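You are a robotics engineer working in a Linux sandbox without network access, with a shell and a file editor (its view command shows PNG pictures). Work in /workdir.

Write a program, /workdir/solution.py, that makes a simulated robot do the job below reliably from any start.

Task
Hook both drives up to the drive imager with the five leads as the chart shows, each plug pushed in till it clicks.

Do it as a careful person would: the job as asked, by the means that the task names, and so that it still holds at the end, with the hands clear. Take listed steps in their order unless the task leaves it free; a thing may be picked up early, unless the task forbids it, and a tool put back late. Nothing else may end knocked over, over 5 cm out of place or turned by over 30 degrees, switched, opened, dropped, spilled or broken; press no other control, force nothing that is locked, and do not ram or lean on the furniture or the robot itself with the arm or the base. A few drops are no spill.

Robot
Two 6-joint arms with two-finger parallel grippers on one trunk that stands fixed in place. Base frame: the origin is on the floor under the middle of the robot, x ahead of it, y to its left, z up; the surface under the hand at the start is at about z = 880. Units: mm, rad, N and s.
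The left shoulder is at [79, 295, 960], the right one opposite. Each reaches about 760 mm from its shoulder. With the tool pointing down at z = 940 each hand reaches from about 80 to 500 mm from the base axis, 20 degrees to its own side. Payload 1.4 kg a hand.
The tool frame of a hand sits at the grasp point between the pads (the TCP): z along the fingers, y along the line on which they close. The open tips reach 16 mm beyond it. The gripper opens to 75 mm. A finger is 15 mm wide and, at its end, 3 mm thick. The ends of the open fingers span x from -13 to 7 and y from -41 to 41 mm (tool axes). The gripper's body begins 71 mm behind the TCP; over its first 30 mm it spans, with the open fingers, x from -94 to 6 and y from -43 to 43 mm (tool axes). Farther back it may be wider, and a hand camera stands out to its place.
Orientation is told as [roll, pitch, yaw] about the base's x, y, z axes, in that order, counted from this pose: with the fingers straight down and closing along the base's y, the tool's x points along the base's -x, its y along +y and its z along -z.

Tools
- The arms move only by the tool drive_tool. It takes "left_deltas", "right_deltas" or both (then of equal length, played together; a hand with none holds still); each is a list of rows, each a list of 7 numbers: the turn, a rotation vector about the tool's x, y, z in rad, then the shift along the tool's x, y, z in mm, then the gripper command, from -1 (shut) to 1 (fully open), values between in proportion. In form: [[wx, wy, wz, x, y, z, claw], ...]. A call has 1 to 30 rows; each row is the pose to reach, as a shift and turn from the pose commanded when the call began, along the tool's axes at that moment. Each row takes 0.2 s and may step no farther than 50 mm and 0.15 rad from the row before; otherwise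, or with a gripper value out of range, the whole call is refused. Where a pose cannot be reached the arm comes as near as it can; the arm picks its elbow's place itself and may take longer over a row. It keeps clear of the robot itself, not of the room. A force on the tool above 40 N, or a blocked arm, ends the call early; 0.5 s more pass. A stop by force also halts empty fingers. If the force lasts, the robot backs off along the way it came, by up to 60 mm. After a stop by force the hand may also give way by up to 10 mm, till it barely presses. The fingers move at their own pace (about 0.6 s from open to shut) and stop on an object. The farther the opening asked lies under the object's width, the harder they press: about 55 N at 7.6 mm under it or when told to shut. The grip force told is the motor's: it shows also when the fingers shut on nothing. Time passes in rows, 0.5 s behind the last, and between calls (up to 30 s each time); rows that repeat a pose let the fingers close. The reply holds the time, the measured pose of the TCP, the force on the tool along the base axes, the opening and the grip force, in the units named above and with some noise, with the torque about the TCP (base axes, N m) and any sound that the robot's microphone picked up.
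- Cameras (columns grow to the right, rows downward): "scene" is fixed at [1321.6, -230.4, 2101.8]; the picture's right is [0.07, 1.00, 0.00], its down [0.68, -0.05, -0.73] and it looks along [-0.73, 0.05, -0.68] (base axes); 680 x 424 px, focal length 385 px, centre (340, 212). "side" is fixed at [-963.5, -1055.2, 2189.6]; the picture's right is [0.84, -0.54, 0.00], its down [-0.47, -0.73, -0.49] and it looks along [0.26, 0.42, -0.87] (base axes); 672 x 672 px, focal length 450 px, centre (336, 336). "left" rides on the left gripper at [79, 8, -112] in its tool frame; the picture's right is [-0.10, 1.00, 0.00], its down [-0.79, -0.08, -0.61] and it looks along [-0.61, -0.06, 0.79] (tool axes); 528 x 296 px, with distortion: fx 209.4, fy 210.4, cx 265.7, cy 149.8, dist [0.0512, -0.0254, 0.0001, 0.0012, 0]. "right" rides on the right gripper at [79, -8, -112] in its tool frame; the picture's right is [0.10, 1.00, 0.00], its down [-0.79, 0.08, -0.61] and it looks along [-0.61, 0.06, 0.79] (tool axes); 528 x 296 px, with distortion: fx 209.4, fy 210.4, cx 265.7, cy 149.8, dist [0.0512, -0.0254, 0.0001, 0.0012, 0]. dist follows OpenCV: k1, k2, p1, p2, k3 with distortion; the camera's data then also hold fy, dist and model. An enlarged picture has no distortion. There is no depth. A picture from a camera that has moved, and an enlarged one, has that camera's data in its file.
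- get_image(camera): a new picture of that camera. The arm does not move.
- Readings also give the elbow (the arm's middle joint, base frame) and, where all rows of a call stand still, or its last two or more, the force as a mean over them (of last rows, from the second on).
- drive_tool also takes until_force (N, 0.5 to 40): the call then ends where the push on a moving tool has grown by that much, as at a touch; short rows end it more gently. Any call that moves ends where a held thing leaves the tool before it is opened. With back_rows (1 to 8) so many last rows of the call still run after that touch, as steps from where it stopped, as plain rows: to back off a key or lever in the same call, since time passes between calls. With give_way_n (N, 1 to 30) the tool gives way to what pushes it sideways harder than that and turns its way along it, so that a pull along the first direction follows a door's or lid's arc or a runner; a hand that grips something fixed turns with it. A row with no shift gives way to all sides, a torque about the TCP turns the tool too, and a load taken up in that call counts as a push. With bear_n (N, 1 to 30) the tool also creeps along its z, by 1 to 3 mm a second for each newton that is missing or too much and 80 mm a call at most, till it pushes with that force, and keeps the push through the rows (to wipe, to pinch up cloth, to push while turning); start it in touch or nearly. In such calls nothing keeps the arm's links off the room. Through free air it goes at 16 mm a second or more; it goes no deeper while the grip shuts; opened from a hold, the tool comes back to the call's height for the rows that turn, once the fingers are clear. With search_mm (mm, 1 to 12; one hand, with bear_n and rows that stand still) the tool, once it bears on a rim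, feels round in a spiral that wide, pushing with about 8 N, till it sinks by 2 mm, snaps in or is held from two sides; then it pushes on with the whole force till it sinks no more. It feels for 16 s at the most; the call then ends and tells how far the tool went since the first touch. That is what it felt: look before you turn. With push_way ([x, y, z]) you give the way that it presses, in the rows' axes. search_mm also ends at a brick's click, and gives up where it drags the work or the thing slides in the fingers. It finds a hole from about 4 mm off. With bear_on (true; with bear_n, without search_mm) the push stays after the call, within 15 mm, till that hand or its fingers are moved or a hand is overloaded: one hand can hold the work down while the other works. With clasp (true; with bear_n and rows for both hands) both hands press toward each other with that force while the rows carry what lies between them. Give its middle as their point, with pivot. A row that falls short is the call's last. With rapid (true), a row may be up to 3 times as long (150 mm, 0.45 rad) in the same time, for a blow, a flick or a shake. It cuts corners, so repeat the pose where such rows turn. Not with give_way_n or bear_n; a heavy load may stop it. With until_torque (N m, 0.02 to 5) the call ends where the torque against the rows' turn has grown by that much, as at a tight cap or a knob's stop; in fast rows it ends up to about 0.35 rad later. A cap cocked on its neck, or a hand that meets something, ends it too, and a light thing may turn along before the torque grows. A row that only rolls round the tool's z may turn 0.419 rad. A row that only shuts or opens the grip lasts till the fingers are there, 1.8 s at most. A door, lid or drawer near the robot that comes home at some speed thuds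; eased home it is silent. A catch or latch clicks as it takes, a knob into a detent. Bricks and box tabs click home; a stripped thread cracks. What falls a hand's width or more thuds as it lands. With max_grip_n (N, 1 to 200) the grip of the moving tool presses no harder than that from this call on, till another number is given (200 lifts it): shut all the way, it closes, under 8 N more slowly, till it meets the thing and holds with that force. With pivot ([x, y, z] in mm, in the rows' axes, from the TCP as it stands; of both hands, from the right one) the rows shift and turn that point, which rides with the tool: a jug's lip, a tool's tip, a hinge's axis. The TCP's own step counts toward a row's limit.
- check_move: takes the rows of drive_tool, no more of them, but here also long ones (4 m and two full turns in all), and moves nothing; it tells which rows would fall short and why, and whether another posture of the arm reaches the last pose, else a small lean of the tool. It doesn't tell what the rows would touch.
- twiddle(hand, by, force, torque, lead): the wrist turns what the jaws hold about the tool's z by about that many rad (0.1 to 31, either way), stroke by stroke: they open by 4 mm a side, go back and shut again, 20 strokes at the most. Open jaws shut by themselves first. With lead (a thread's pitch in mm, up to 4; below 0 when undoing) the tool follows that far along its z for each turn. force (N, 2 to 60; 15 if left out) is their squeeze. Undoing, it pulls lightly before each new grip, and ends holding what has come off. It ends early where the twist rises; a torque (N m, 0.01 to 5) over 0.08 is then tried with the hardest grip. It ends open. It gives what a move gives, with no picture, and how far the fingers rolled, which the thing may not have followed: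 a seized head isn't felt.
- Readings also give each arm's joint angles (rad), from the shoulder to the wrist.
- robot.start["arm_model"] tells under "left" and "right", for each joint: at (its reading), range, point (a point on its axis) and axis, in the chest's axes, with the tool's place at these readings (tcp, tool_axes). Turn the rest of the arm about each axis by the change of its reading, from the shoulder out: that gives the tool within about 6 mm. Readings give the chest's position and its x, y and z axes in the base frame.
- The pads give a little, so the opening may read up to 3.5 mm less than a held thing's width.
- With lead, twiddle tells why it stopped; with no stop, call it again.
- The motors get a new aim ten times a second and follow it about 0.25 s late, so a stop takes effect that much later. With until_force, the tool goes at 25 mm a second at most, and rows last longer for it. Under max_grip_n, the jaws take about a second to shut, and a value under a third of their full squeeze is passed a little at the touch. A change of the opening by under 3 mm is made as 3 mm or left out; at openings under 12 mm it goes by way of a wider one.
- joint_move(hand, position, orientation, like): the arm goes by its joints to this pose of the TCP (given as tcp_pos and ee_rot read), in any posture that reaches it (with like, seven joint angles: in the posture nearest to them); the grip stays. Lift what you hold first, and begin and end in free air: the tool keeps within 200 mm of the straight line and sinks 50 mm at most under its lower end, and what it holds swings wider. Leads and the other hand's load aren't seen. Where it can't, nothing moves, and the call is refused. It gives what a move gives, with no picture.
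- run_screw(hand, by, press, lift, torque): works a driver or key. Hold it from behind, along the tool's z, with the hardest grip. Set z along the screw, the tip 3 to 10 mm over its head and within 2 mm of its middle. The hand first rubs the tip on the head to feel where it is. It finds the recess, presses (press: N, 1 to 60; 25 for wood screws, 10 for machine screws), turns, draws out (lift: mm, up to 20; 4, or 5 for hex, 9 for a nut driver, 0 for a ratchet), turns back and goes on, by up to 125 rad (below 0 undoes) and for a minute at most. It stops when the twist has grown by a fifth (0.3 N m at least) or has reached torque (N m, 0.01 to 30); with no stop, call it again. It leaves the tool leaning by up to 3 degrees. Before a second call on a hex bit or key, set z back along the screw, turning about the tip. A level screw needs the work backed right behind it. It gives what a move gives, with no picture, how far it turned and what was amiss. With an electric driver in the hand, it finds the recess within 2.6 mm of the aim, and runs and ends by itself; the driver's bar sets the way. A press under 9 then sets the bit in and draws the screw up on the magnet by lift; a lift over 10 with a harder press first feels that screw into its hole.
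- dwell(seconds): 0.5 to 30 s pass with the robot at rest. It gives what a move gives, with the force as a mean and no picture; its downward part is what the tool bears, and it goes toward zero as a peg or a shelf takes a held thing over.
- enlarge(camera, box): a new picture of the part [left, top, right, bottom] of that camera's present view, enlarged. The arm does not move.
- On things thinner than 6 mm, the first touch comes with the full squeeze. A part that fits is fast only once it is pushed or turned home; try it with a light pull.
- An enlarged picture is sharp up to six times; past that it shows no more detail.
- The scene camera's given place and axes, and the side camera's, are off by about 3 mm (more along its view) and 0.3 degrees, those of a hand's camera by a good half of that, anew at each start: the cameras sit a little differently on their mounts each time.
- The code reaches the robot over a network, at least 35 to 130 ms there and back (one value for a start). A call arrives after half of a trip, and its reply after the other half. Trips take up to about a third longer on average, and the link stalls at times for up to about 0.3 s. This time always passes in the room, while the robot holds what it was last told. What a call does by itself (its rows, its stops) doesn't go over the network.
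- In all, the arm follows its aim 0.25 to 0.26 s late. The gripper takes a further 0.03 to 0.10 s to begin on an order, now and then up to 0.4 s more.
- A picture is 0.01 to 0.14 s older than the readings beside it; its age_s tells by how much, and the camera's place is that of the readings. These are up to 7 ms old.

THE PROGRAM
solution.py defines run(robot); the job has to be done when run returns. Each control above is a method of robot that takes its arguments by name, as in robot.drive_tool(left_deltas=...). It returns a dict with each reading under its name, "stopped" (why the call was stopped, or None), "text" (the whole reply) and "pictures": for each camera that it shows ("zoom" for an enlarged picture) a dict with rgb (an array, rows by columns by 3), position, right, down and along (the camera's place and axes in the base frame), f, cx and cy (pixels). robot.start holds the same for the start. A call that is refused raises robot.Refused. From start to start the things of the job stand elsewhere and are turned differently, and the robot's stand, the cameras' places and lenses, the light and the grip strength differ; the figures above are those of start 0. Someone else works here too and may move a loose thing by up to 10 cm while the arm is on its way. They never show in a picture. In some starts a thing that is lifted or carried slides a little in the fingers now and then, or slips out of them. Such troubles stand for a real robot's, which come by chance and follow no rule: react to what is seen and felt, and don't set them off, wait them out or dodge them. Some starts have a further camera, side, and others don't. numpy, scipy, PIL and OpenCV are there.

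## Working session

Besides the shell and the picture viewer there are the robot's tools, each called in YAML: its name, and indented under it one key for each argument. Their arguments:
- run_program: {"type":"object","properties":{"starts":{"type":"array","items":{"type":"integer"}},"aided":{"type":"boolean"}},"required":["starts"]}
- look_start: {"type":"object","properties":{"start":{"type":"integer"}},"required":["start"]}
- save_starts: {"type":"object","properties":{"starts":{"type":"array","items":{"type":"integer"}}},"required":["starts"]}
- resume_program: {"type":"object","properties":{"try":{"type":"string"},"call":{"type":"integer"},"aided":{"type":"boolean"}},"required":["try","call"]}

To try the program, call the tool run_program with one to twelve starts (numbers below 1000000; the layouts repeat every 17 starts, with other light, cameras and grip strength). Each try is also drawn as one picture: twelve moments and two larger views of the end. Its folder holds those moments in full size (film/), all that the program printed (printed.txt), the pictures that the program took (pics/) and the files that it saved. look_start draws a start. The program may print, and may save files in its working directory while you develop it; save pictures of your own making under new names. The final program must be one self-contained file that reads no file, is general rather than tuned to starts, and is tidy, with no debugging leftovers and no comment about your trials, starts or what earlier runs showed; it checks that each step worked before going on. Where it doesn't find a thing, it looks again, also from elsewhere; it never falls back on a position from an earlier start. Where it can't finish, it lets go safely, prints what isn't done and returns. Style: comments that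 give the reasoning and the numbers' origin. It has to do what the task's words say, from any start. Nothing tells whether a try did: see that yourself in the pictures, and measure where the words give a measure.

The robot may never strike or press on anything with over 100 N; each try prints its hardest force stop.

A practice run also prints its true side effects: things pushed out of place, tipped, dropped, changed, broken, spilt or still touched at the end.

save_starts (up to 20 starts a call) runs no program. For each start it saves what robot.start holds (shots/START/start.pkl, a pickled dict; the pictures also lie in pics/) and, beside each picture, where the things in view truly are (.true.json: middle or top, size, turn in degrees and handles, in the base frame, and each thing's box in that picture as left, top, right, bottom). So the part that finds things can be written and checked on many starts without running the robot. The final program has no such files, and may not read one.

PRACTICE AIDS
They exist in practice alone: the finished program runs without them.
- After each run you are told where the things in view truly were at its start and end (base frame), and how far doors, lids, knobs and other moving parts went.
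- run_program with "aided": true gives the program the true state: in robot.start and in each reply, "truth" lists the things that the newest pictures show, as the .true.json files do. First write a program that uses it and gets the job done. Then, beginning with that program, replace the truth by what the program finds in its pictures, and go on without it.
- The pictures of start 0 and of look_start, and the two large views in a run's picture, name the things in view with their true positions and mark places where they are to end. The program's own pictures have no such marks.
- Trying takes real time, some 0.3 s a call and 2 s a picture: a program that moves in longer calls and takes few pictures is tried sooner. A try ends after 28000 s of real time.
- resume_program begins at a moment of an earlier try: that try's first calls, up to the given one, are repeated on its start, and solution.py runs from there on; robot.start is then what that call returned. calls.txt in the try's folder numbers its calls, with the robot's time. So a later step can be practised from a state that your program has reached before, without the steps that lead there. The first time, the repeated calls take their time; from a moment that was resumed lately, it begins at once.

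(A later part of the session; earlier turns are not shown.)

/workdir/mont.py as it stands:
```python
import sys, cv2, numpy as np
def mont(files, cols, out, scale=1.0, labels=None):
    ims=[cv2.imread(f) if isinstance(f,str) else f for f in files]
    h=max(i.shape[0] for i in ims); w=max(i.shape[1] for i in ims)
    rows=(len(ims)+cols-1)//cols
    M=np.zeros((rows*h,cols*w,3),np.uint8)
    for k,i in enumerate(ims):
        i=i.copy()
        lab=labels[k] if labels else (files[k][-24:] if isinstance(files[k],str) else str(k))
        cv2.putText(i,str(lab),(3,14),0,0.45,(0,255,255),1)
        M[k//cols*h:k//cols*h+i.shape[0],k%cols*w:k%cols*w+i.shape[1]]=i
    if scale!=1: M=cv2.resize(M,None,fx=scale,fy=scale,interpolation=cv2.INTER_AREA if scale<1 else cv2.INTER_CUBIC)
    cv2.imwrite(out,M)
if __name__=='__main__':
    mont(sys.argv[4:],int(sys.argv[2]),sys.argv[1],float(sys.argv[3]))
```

View /workdir/v/a.png

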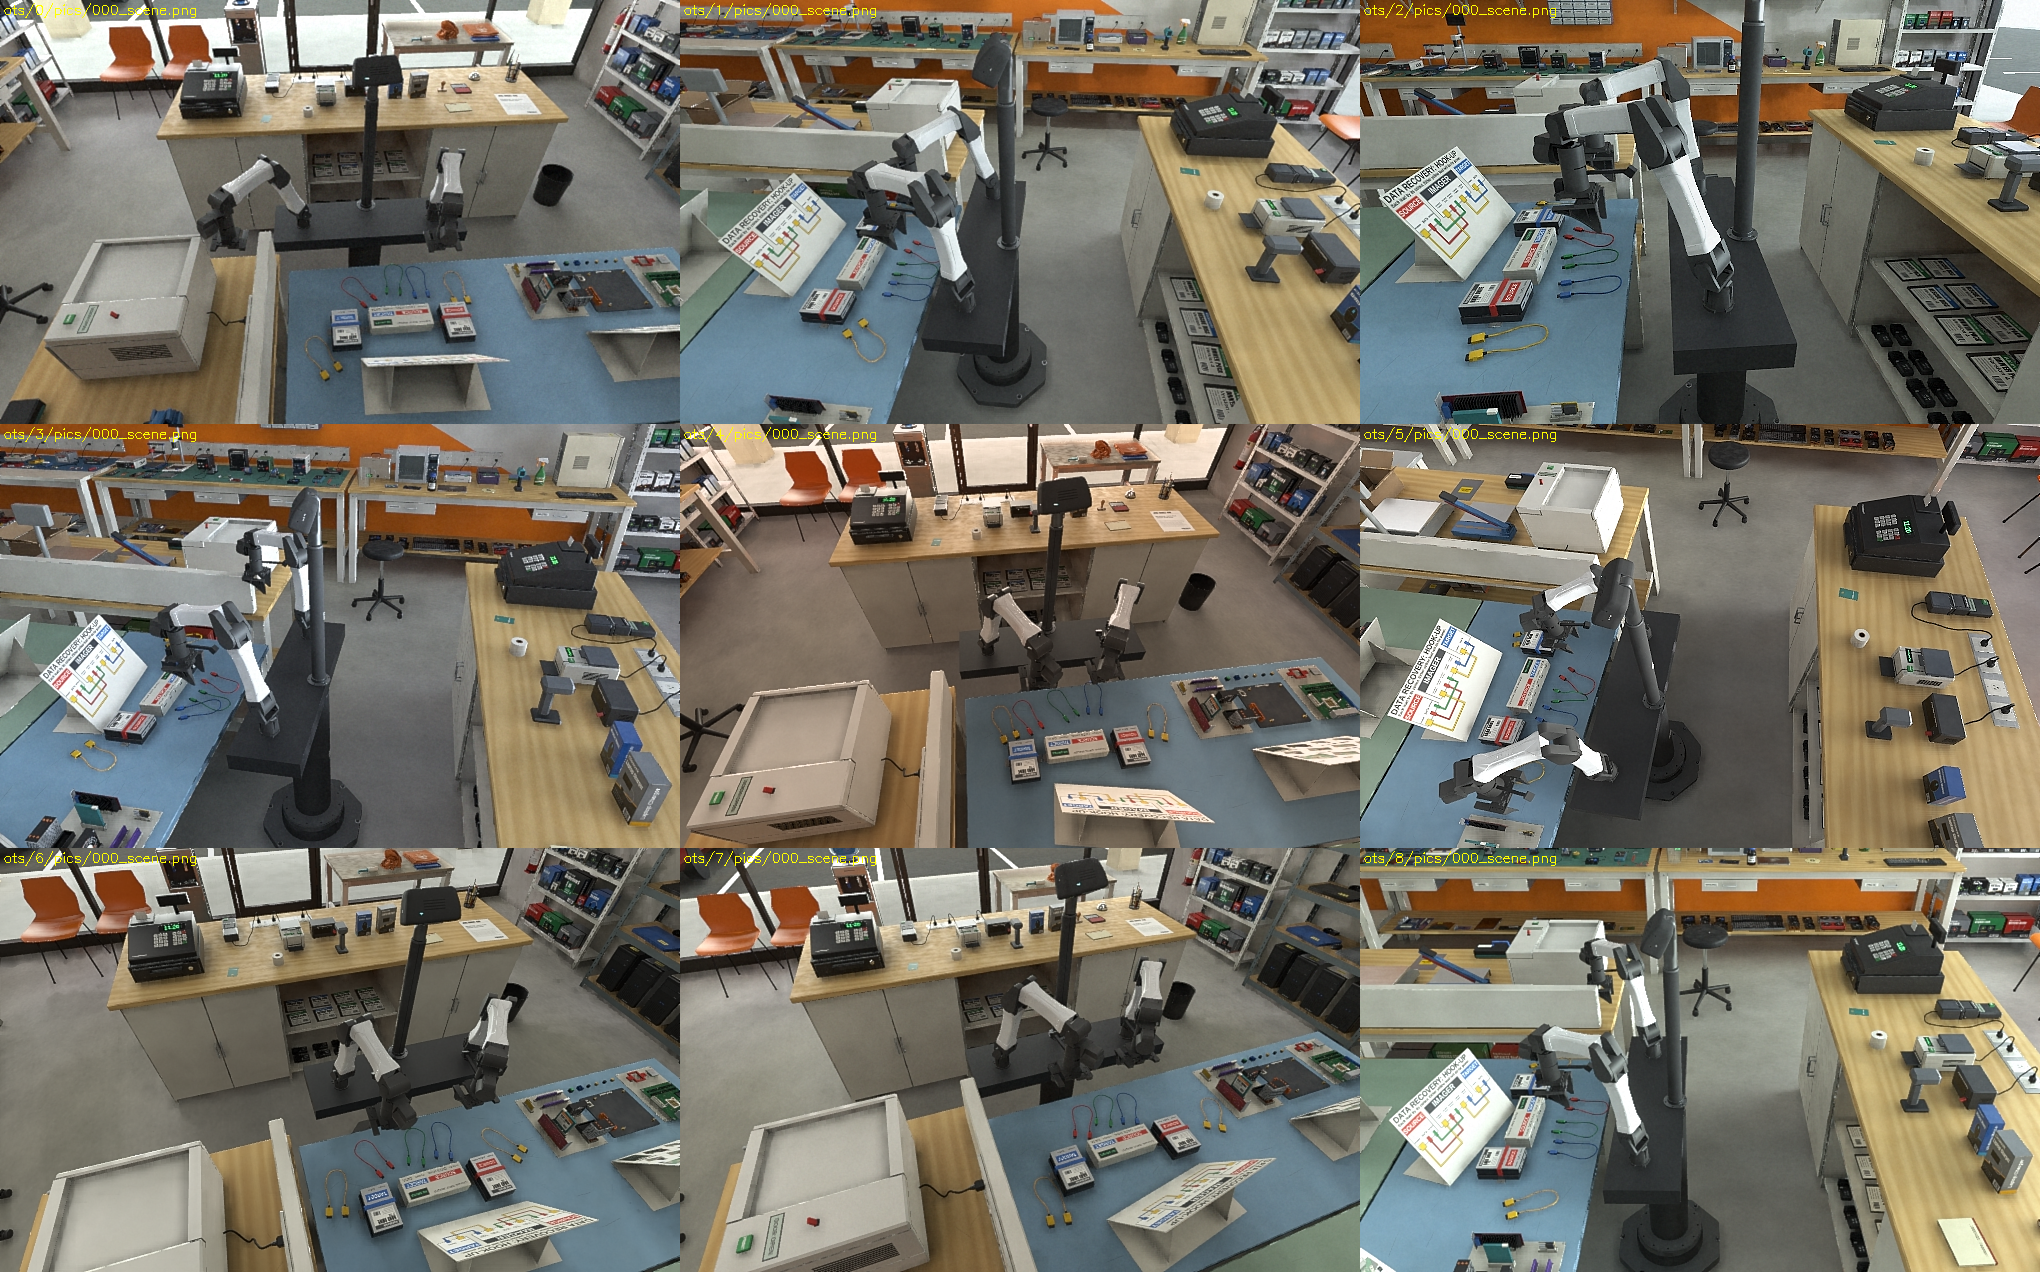

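View /workdir/v/c.png

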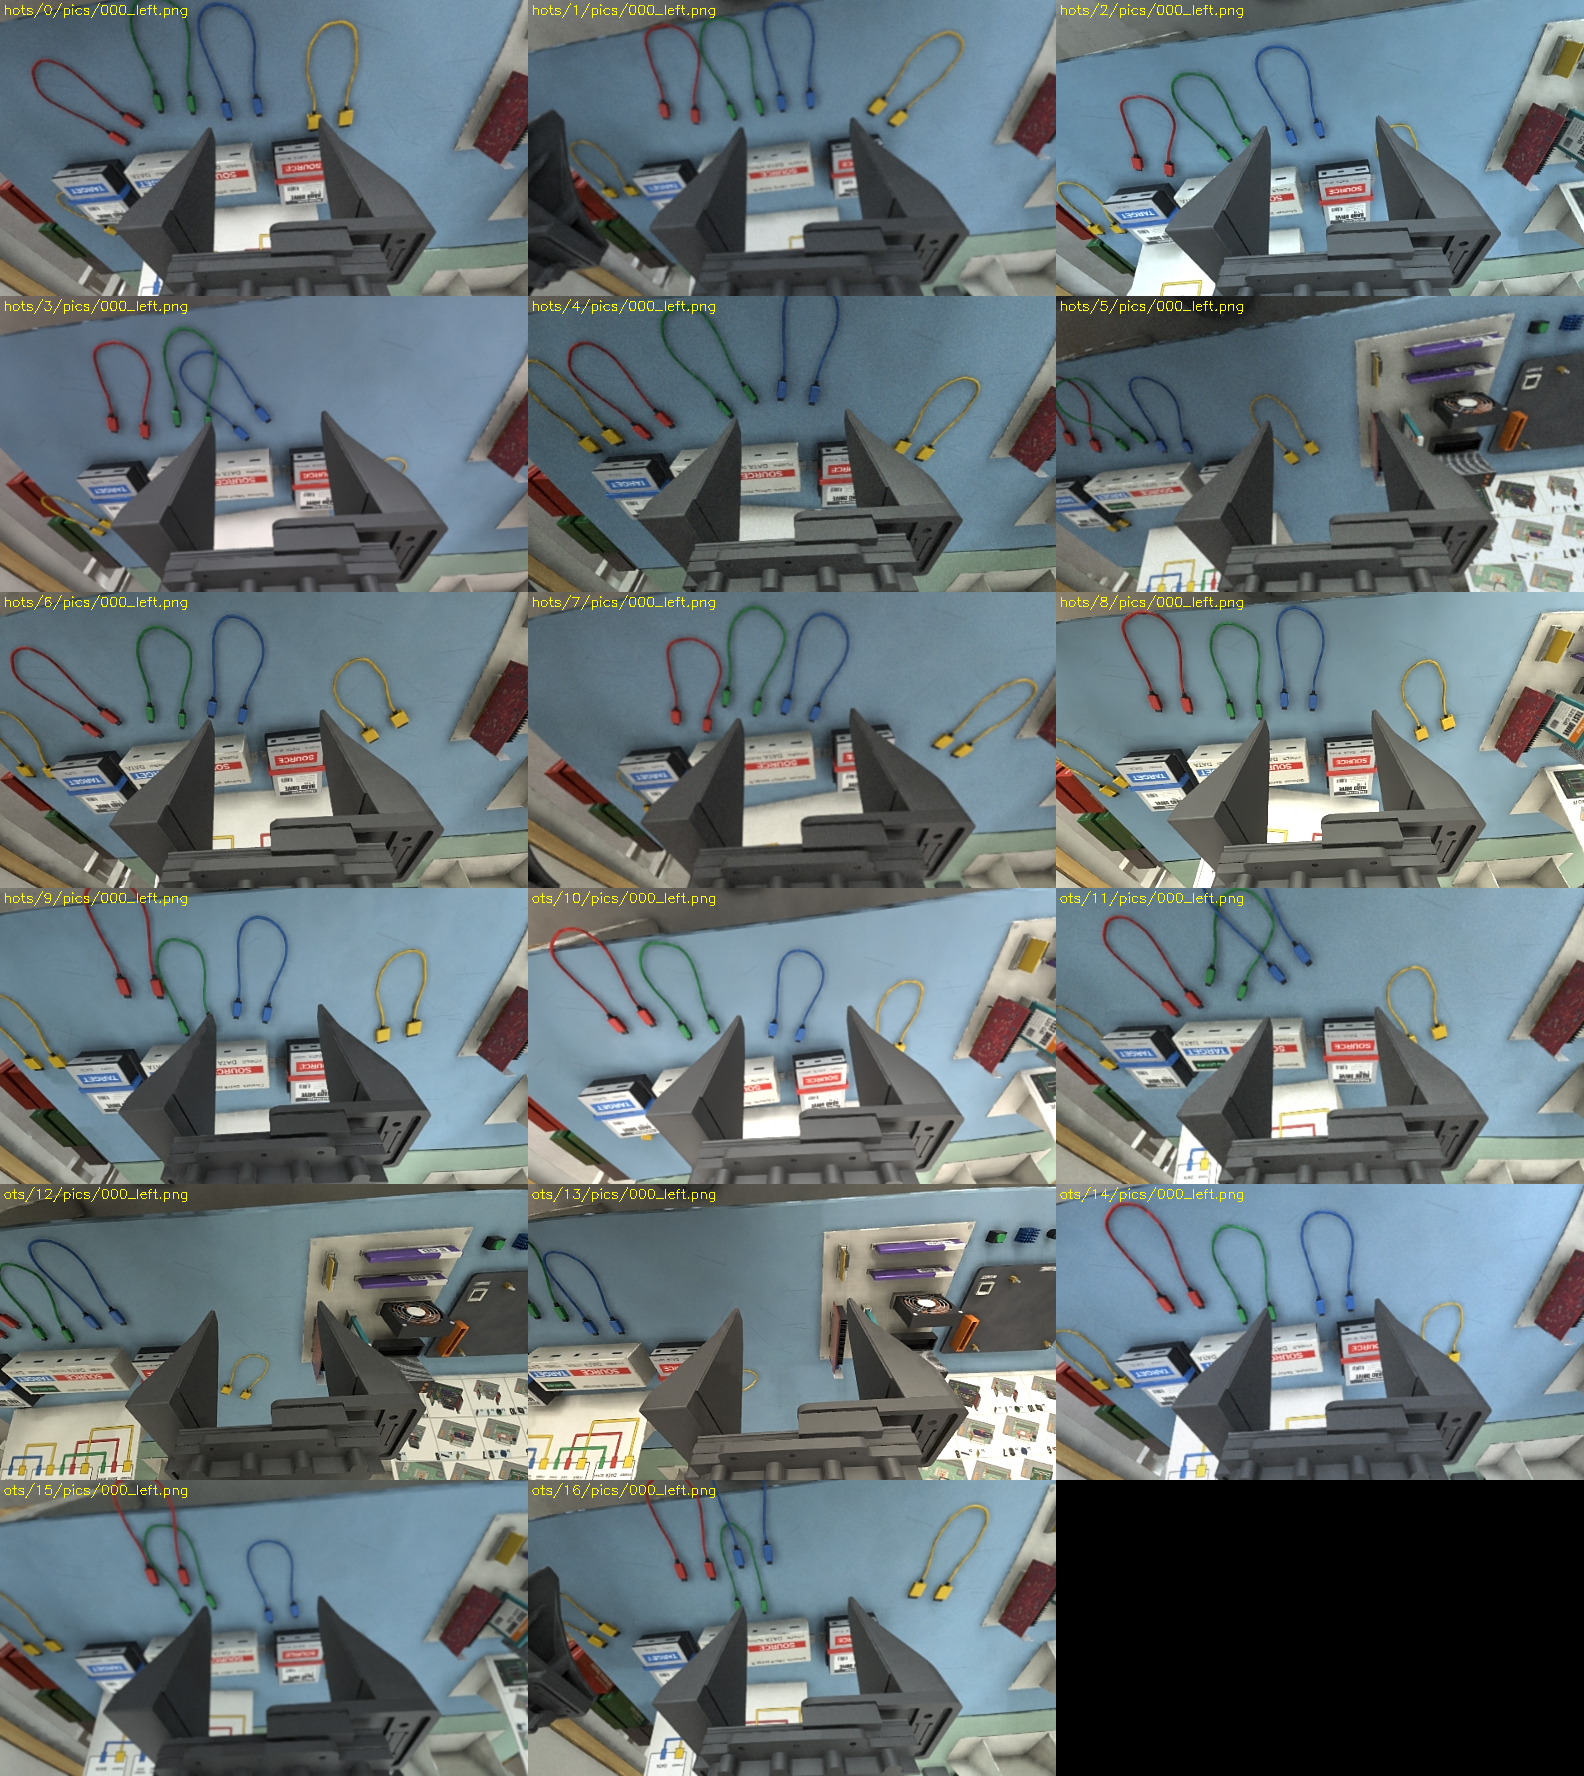

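```bash
cd /workdir; cat > solution.py <<'E'
import numpy as np
def proj(p,X):
    d=np.array(X,float)-p['position']
    return p['cx']+p['f']*(d@p['right'])/(d@p['along']), p['cy']+p['f']*(d@p['down'])/(d@p['along'])
def run(robot):
    for cam in ('scene','side'):
        p=robot.start['pictures'][cam]
        for X,r in (((800,0,860),260),((560,30,760),300)):
            u,v=proj(p,X); h=r*p['f']/np.linalg.norm(np.array(X)-p['position'])
            box=[int(max(0,u-h)),int(max(0,v-h*0.8)),int(min(p['rgb'].shape[1],u+h)),int(min(p['rgb'].shape[0],v+h*0.8))]
            r=robot.enlarge(camera=cam,box=box)
            z=r['pictures']['zoom']
            print(box,{k:(v if k!='rgb' else v.shape) for k,v in z.items()}); print(r['text'])
    for box in ([150,90,350,220],[220,110,308,160],[0,0,528,296],[240,120,280,160]):
        r=robot.enlarge(camera='left',box=box)
        z=r['pictures']['zoom']
        print(box,{k:(v if k!='rgb' else v.shape) for k,v in z.items()})
    r=robot.drive_tool(left_deltas=[[0,0,0,0,0,0,-1]]*4)
    print(r['text'],r.keys(),r['pictures'].keys())
E
```

```text
(no output)
```

run_program:
  starts: [2]

```text
start 2: the program ran to its end; ended at 2 s after 9 calls; force stops 0; side effects: none; picture: runs/002_start2/film.png
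truly, at the start (base frame, mm): red data lead middle [400.0, -205.0, 743.0]; red data plug middle [495.0, -220.0, 745.0], turned -116.0 degrees; red data plug middle [471.0, -271.0, 745.0], turned -116.0 degrees; yellow power lead middle [520.0, 244.0, 743.0]; yellow power plug middle [601.0, 297.0, 745.0], turned -74.0 degrees; yellow power plug middle [616.0, 243.0, 745.0], turned -74.0 degrees; green serial lead middle [378.0, -95.0, 743.0]; green serial plug middle [460.0, -44.0, 745.0], turned -75.0 degrees; green serial plug middle [474.0, -99.0, 745.0], turned -75.0 degrees; yellow power lead middle [559.0, -458.0, 743.0]; yellow power plug middle [654.0, -437.0, 745.0], turned -94.0 degrees; yellow power plug middle [650.0, -493.0, 745.0], turned -94.0 degrees; blue data lead middle [358.0, 52.0, 743.0]; blue data plug middle [445.0, 94.0, 745.0], turned -81.0 degrees; blue data plug middle [454.0, 39.0, 745.0], turned -81.0 degrees; plug-in power module middle [370.0, 473.0, 763.0], turned -90.0 degrees
truly, at the end (base frame, mm): red data lead middle [400.0, -205.0, 743.0]; red data plug middle [495.0, -220.0, 745.0], turned -116.0 degrees; red data plug middle [471.0, -271.0, 745.0], turned -116.0 degrees; yellow power lead middle [520.0, 244.0, 743.0]; yellow power plug middle [601.0, 297.0, 745.0], turned -74.0 degrees; yellow power plug middle [616.0, 243.0, 745.0], turned -74.0 degrees; green serial lead middle [378.0, -95.0, 743.0]; green serial plug middle [460.0, -44.0, 745.0], turned -75.0 degrees; green serial plug middle [474.0, -99.0, 745.0], turned -75.0 degrees; yellow power lead middle [559.0, -458.0, 743.0]; yellow power plug middle [654.0, -437.0, 745.0], turned -94.0 degrees; yellow power plug middle [650.0, -493.0, 745.0], turned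 -94.0 degrees; blue data lead middle [358.0, 52.0, 743.0]; blue data plug middle [445.0, 94.0, 745.0], turned -81.0 degrees; blue data plug middle [454.0, 39.0, 745.0], turned -81.0 degrees; plug-in power module middle [370.0, 473.0, 763.0], turned -90.0 degrees
cy': -323.7, 'age_s': 0.047, 'rgb': (672, 672, 3)}
3.52 times; it has an f, cx and cy of its own
[150, 90, 350, 220] {'position': array([ 243.2,  102.9, 1087.2]), 'right': array([ 0.093 ,  0.9957, -0.001 ]), 'down': array([ 0.7835, -0.0726,  0.6172]), 'along': array([ 0.6145, -0.0582, -0.7868]), 'f': 481.7, 'cx': 299.5, 'cy': 136.2, 'age_s': 0.022, 'rgb': (296, 528, 3)}
[220, 110, 308, 160] {'position': array([ 243.2,  102.9, 1087.2]), 'right': array([ 0.093 ,  0.9957, -0.001 ]), 'down': array([ 0.7835, -0.0726,  0.6172]), 'along': array([ 0.6145, -0.0582, -0.7868]), 'f': 1248.9, 'cx': 274.2, 'cy': 235.8, 'age_s': 0.049, 'rgb': (296, 528, 3)}
[0, 0, 528, 296] {'position': array([ 243.2,  102.9, 1087.2]), 'right': array([ 0.093 ,  0.9957, -0.001 ]), 'down': array([ 0.7835, -0.0726,  0.6172]), 'along': array([ 0.6145, -0.0582, -0.7868]), 'f': 208.1, 'cx': 267.8, 'cy': 150.0, 'age_s': 0.019, 'rgb': (296, 528, 3)}
[240, 120, 280, 160] {'position': array([ 243.2,  102.9, 1087.2]), 'right': array([ 0.0931,  0.9957, -0.001 ]), 'down': array([ 0.7835, -0.0726,  0.6172]), 'along': array([ 0.6145, -0.0582, -0.7868]), 'f': 1561.8, 'cx': 306.2, 'cy': 220.7, 'age_s': 0.046, 'rgb': (296, 528, 3)}
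clock: 2.4
left_tcp_pos: [322.4, 95.2, 976.3]
left_ee_rot: [-0.004, -0.007, 0.004]
left_wrist_force: [0.3, -0.5, 0.4]
left_mean force: [0.42, -0.31, 0.05]
left_ft_torque: [-0.01, 0.02, 0.02]
left_width: 0.0
left_finger_force: 39.1
left_joint angles: [0.59, 0.367, 0.0, 1.403, 1.365, 1.573, 0.593]
left_elbow: [155.0, 236.0, 1205.7]
right_tcp_pos: [332.1, -212.0, 977.0]
right_ee_rot: [0.004, 0.006, -0.002]
right_wrist_force: [-0.6, 0.9, -0.3]
right_mean force: [0.1, -0.07, -0.3]
right_ft_torque: [0.0, 0.01, 0.0]
right_width: 74.9
right_finger_force: 0.1
right_joint angles: [0.269, 0.218, 0.0, 1.597, 1.332, 1.567, 0.271]
right_elbow: [133.9, -279.9, 1218.2]
left joints allow a turn about the tool's z of: [2.793, -1.396]
chest position: [-0.1, 0.1, 960.0]
chest axes: [[1.0, 0.0, 0.0], [0.0, 1.0, 0.0], [0.0, 0.0, 1.0]] dict_keys(['stopped', 'text', 'clock', 'left_tcp_pos', 'left_ee_rot', 'left_wrist_force', 'left_mean force', 'left_ft_torque', 'left_width', 'left_finger_force', 'left_joint angles', 'left_elbow', 'right_tcp_pos', 'right_ee_rot', 'right_wrist_force', 'right_mean force', 'right_ft_torque', 'right_width', 'right_finger_force', 'right_joint angles', 'right_elbow', "left joints allow a turn about the tool's z of", 'chest position', 'chest axes', 'pictures']) dict_keys([])
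```

```bash
cd /workdir; ls -R runs/002_start2; cat runs/002_start2/calls.txt; head -c 1500 runs/002_start2/printed.txt; cd runs/002_start2/pics; python3 /workdir/mont.py /workdir/v/a.png 2 1 $(ls *zoom*.png | head -4);  python3 /workdir/mont.py /workdir/v/b.png 2 1 $(ls *zoom*.png | tail -4)
```

```text
runs/002_start2:
calls.txt
film
film.png
pics
printed.txt
solution.py

runs/002_start2/film:
00_0s.png
01_0s.png
02_0s.png
03_0s.png
04_0s.png
05_0s.png
06_2s.png
07_2s.png
08_2s.png
09_2s.png
10_2s.png
11_2s.png

runs/002_start2/pics:
000_left.json
000_left.png
000_right.json
000_right.png
000_scene.json
000_scene.png
000_side.json
000_side.png
001_zoom.json
001_zoom.png
002_zoom.json
002_zoom.png
003_zoom.json
003_zoom.png
004_zoom.json
004_zoom.png
005_zoom.json
005_zoom.png
006_zoom.json
006_zoom.png
007_zoom.json
007_zoom.png
008_zoom.json
008_zoom.png
1 0.1 s enlarge
2 0.2 s enlarge
3 0.2 s enlarge
4 0.3 s enlarge
5 0.4 s enlarge
6 0.5 s enlarge
7 0.5 s enlarge
8 0.6 s enlarge
9 2.4 s drive_tool
[0, 180, 152, 310] {'position': array([ 161.8, 1032.7, 1455.8]), 'right': array([-0.9963,  0.0858,  0.    ]), 'down': array([ 0.0389,  0.4519, -0.8912]), 'along': array([-0.0764, -0.8879, -0.4536]), 'f': 1377.4, 'cx': 1108.9, 'cy': 104.4, 'age_s': 0.032, 'rgb': (424, 680, 3)}
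3.26 times; it has an f, cx and cy of its own
[67, 198, 265, 356] {'position': array([ 161.8, 1032.7, 1455.8]), 'right': array([-0.9963,  0.0858,  0.    ]), 'down': array([ 0.0389,  0.4519, -0.8912]), 'along': array([-0.0764, -0.8879, -0.4536]), 'f': 1133.3, 'cx': 806.9, 'cy': 37.6, 'age_s': 0.035, 'rgb': (424, 680, 3)}
2.68 times; it has an f, cx and cy of its own
[378, 548, 561, 672] {'position': array([ 855.7, -318.8, 2130. ]), 'right': array([0.0643, 0.9979, 0.    ]), 'down': array([ 0.8151, -0.0525, -0.5769]), 'along': array([-0.5757,  0.0371, -0.8168]), 'f': 1690.0, 'cx': -154.2, 'cy': -561.8, 'age_s': 0.023, 'rgb': (672, 672, 3)}
3.67 times; it has an f, cx and cy of its own
[356, 447, 547, 600] {'position': array([ 855.7, -318.8, 2130. ]), 'right': array([0.0643, 0.9979, 0.    ]), 'down': array([ 0.8151, -0.0525, -0.5769]), 'along': array([-0.5757,  0.0371, -0.8168]), 'f': 1619.2, 'cx': -70.4, 'cy': -323.7, 'age_s': 0.047, 'rgb': (672, 672, 3)}
3.52 times; it has an f, cx and cy of its own
[150, 90, 350, 220] {'position': array([ 243.2,  102.9, 1087.2]), 'right': array([ 0.093 ,  0.9957, -0.001 ]), 'down': array([ 0.7835, -0.0726,  0.6172]), 'along': array([ 0.6145, -0.0582, -0.7868]), 'f': 481.7
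```

View /workdir/v/a.png

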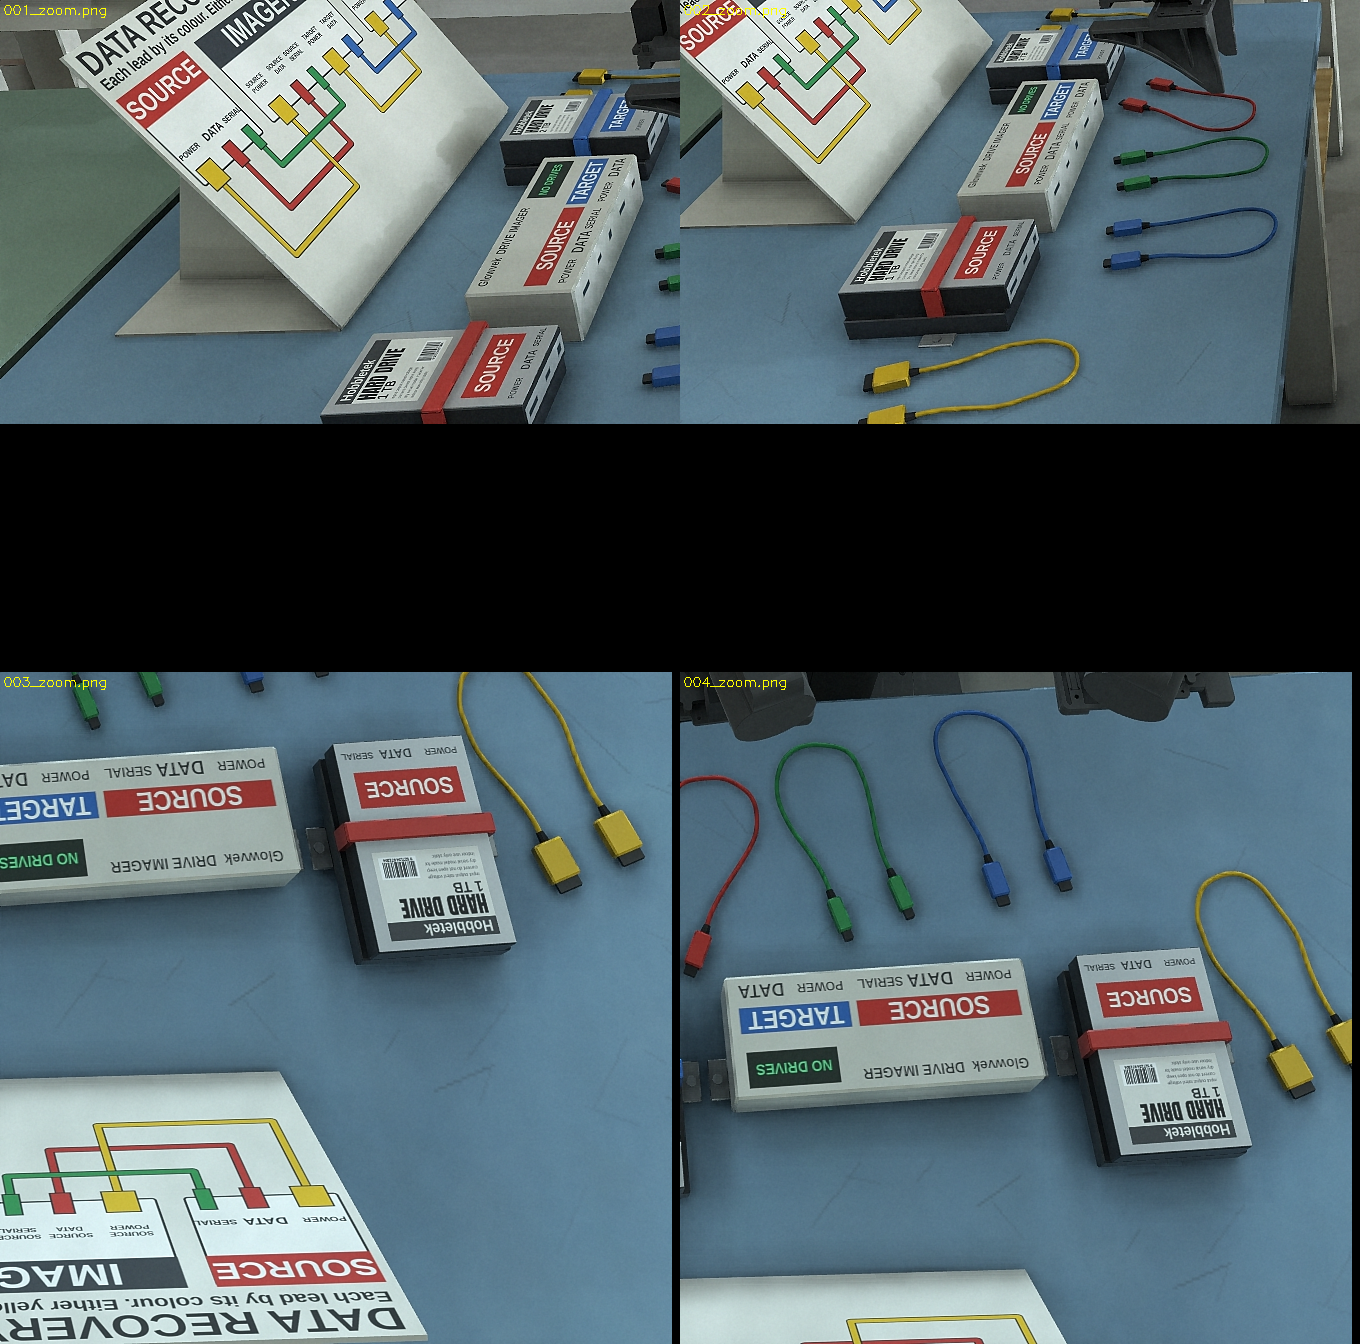

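View /workdir/v/b.png

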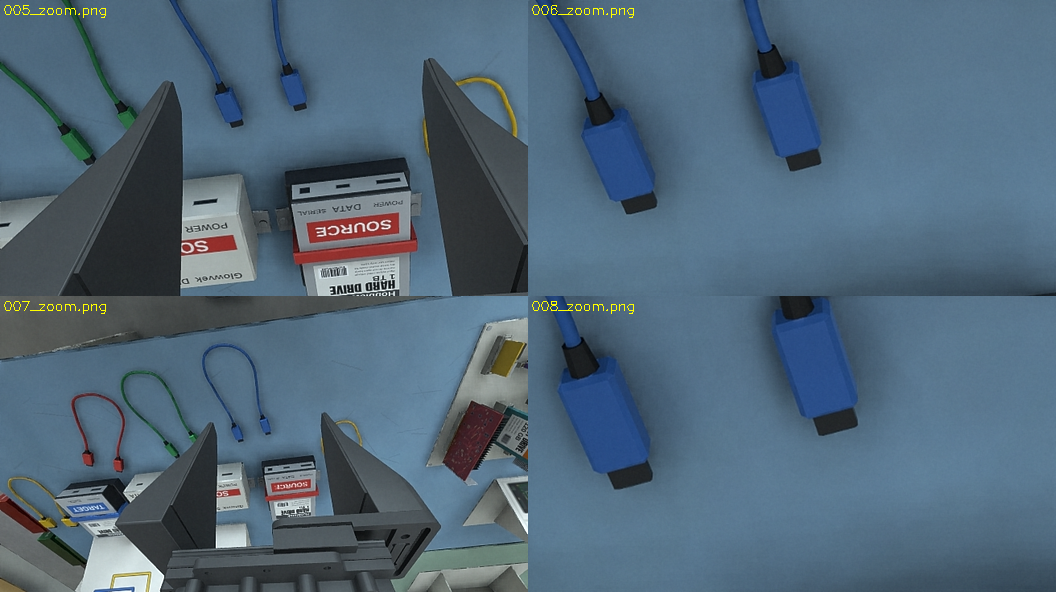

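```bash
cd /workdir; cat > x_base.py <<'E'
import numpy as np, cv2, json, pickle
from scipy.spatial.transform import Rotation as Rot
R0=np.diag([-1.,1,-1])
def rpy2R(r): return Rot.from_euler('xyz',r).as_matrix()@R0
def toolR(yaw,tilt,roll=0): return Rot.from_euler('ZYX',[yaw,-tilt,roll]).as_matrix()@R0
def proj(p,X):
    d=np.array(X,float)-p['position']
    return p['cx']+p['f']*(d@p['right'])/(d@p['along']), p['cy']+p['f']*(d@p['down'])/(d@p['along'])
class Arm:
    def __init__(s,robot,side):
        s.robot=robot; s.side=side; s.r=robot.start
        s.p,s.R=s.meas(); s.g=s.r[side+'_width']/37.5-1
    def meas(s): return np.array(s.r[s.side+'_tcp_pos']),rpy2R(s.r[s.side+'_ee_rot'])
    def go(s,p=None,R=None,g=None,step=30,rstep=0.1,hold=1,**kw):
        p=s.p if p is None else np.array(p,float); R=s.R if R is None else R; g=s.g if g is None else g
        d=s.R.T@(p-s.p); w=Rot.from_matrix(s.R.T@R).as_rotvec()
        n=int(max(1,np.ceil(np.linalg.norm(d)/step),np.ceil(np.linalg.norm(w)/rstep)))
        rows=[[*(w*k/n),*(d*k/n),g] for k in range(1,n+1)]; rows+=rows[-1:]*hold
        s.r=s.robot.drive_tool(**{s.side+'_deltas':[[float(x) for x in r] for r in rows]},**kw)
        s.p,s.R,s.g=p,R,g
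        mp,mR=s.meas()
        print(s.side,'go',np.round(p,1),'err',np.round(mp-p,1),np.round(np.degrees(Rot.from_matrix(mR@R.T).as_rotvec()),1),'F',s.r[s.side+'_wrist_force'],'w',s.r[s.side+'_width'],s.r['stopped'],s.r['clock'])
        return s.r
def zoom(robot,cam,p,X,r):
    u,v=proj(p,X); h=r*p['f']/np.linalg.norm(np.array(X)-p['position']); H,W=p['rgb'].shape[:2]
    box=[int(max(0,u-h)),int(max(0,v-h*H/W)),int(min(W,u+h)),int(min(H,v+h*H/W))]
    return robot.enlarge(camera=cam,box=box)['pictures']['zoom']
E
cat > x1.py <<'E'
def run(robot):
    L=Arm(robot,'left'); S=robot.start['pictures']
    L.go([450,120,930],toolR(-0.3,0.9),1)
    robot.get_image(camera='left')
    robot.enlarge(camera='left',box=[180,60,400,240])
    L.go([480,160,800],toolR(0,0.4),1)
    robot.get_image(camera='left')
    robot.enlarge(camera='left',box=[180,100,350,200])
    zoom(robot,'scene',S['scene'],[440,160,860],220)
    L.go([470,40,800],toolR(0,0.4),1)
    robot.get_image(camera='left')
    robot.enlarge(camera='left',box=[180,100,350,200])
    L.go([470,40,800],toolR(0,0.65),1)
    robot.get_image(camera='left')
    robot.enlarge(camera='left',box=[180,100,350,200])
    zoom(robot,'scene',S['scene'],[440,40,860],220)
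    L.go([470,40,800],toolR(0,0.4),-0.6)
    robot.get_image(camera='left')
    robot.enlarge(camera='left',box=[180,100,350,200])
    print(L.r['text'])
E
cat x_base.py x1.py > solution.py
```

```text
(no output)
```

run_program:
  starts: [2]

```text
start 2: the program ran to its end; ended at 10 s after 17 calls; force stops 0; side effects: none; picture: runs/003_start2/film.png
truly, at the start (base frame, mm): red data lead middle [400.0, -205.0, 743.0]; red data plug middle [495.0, -220.0, 745.0], turned -116.0 degrees; red data plug middle [471.0, -271.0, 745.0], turned -116.0 degrees; yellow power lead middle [520.0, 244.0, 743.0]; yellow power plug middle [601.0, 297.0, 745.0], turned -74.0 degrees; yellow power plug middle [616.0, 243.0, 745.0], turned -74.0 degrees; green serial lead middle [378.0, -95.0, 743.0]; green serial plug middle [460.0, -44.0, 745.0], turned -75.0 degrees; green serial plug middle [474.0, -99.0, 745.0], turned -75.0 degrees; yellow power lead middle [559.0, -458.0, 743.0]; yellow power plug middle [654.0, -437.0, 745.0], turned -94.0 degrees; yellow power plug middle [650.0, -493.0, 745.0], turned -94.0 degrees; blue data lead middle [358.0, 52.0, 743.0]; blue data plug middle [445.0, 94.0, 745.0], turned -81.0 degrees; blue data plug middle [454.0, 39.0, 745.0], turned -81.0 degrees; plug-in power module middle [370.0, 473.0, 763.0], turned -90.0 degrees
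truly, at the end (base frame, mm): red data lead middle [400.0, -205.0, 743.0]; red data plug middle [495.0, -220.0, 745.0], turned -116.0 degrees; red data plug middle [471.0, -271.0, 745.0], turned -116.0 degrees; yellow power lead middle [520.0, 244.0, 743.0]; yellow power plug middle [601.0, 297.0, 745.0], turned -74.0 degrees; yellow power plug middle [616.0, 243.0, 745.0], turned -74.0 degrees; green serial lead middle [378.0, -95.0, 743.0]; green serial plug middle [460.0, -44.0, 745.0], turned -75.0 degrees; green serial plug middle [474.0, -99.0, 745.0], turned -75.0 degrees; yellow power lead middle [559.0, -458.0, 743.0]; yellow power plug middle [654.0, -437.0, 745.0], turned -94.0 degrees; yellow power plug middle [650.0, -493.0, 745.0], turned -94.0 degrees; blue data lead middle [358.0, 52.0, 743.0]; blue data plug middle [445.0, 94.0, 745.0], turned -81.0 degrees; blue data plug middle [454.0, 39.0, 745.0], turned -81.0 degrees; slim graphics card middle [515.0, 470.0, 783.0], turned -90.0 degrees
left go [450. 120. 930.] err [-0.9 -0.4  1.6] [-0.2 -0.   0.2] F [0.5, -0.1, 0.6] w 74.9 None 2.8
left go [480. 160. 800.] err [-0.2  0.8  2.4] [-0.1 -0.4 -0.3] F [-1.5, -0.4, -0.1] w 74.9 None 4.9
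left go [470.  40. 800.] err [ 1.5 -0.7  2.2] [-0.5 -0.1 -0.3] F [-0.7, 0.7, -0.7] w 74.9 None 6.9
left go [470.  40. 800.] err [-0.4 -0.1 -1.4] [-0.1  0.5  0.4] F [0.6, -0.5, -1.1] w 74.9 None 8.4
left go [470.  40. 800.] err [-0.5 -1.4  2.1] [-0.2 -0.1 -0.2] F [-2.0, 0.6, 0.2] w 14.6 None 9.9
clock: 9.9
left_tcp_pos: [469.5, 38.6, 802.1]
left_ee_rot: [-0.004, -0.401, -0.002]
left_wrist_force: [-2.0, 0.6, 0.2]
left_ft_torque: [-0.03, -0.01, -0.01]
left_width: 14.6
left_finger_force: 0.1
left_joint angles: [0.595, 0.799, 0.0, 1.428, 0.574, 1.789, 0.557]
left_elbow: [233.0, 182.1, 1144.0]
right_tcp_pos: [332.1, -212.0, 977.0]
right_ee_rot: [0.004, 0.006, -0.002]
right_wrist_force: [-0.1, 0.6, -1.0]
right_ft_torque: [-0.01, 0.01, 0.02]
right_width: 74.9
right_finger_force: 0.0
right_joint angles: [0.269, 0.218, 0.0, 1.597, 1.332, 1.567, 0.271]
right_elbow: [133.9, -279.9, 1218.0]
left joints allow a turn about the tool's z of: [2.618, -1.396]
chest position: [-0.1, 0.1, 960.0]
chest axes: [[1.0, 0.0, 0.0], [0.0, 1.0, 0.0], [0.0, 0.0, 1.0]]
```

```bash
cd /workdir; d=$(ls -d runs/* | tail -1); echo $d; cd $d/pics; python3 /workdir/mont.py /workdir/v/a.png 3 1 $(ls *.png | tail -n +5)
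```

```text
runs/003_start2
```

View /workdir/v/a.png

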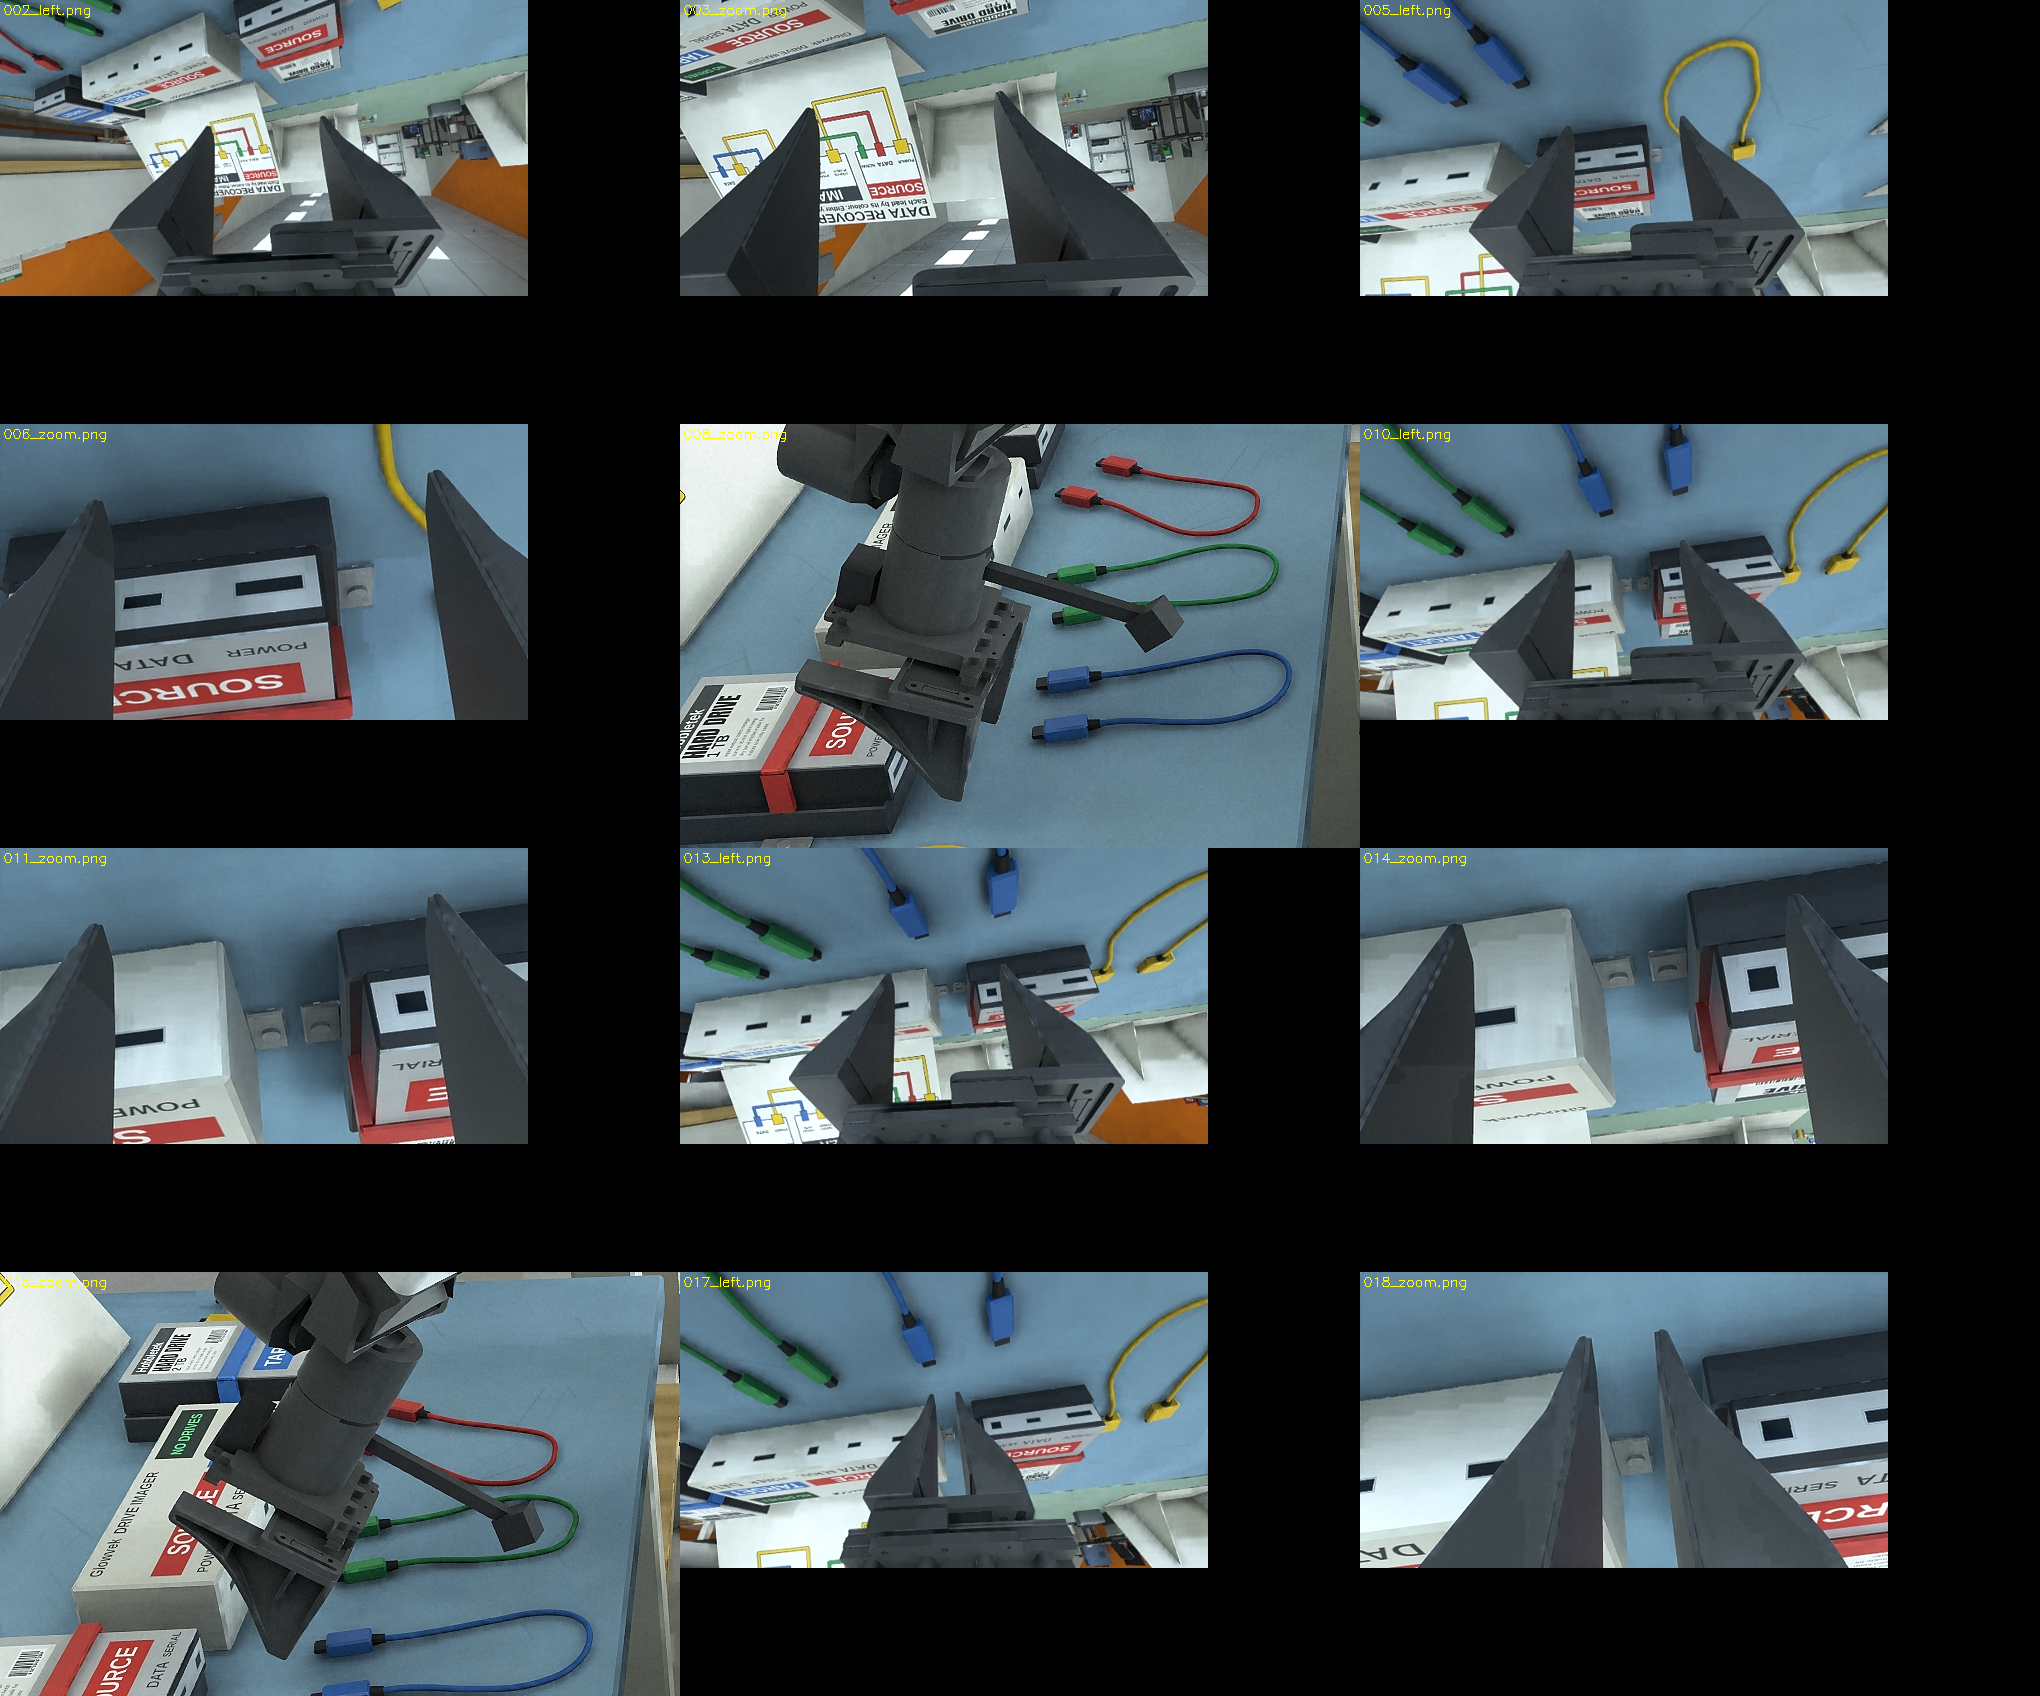

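```bash
cd /workdir; cat > x1.py <<'E'
def run(robot):
    L=Arm(robot,'left'); Rr=Arm(robot,'right'); S=robot.start['pictures']
    for A,s in ((L,1),(Rr,-1)):
        A.go([A.p[0],A.p[1],1040]); A.go([250,s*300,1040])
    for cam in ('scene','side'):
        zoom(robot,cam,S[cam],[570,0,770],370)
        if S[cam]['position'][0]<700: zoom(robot,cam,S[cam],[820,0,880],330)
    for A,s in ((L,1),(Rr,-1)):
        A.go([470,s*130,1000],toolR(-s*0.2,0.0),1)
        robot.enlarge(camera=A.side,box=[0,0,528,296])
        A.go([520,s*120,900],toolR(-s*0.1,0.15),1)
        robot.enlarge(camera=A.side,box=[88,0,440,198])
        A.go([300,s*300,1040],toolR(0,0),1)
E
cat x_base.py x1.py > solution.py
```

```text
(no output)
```

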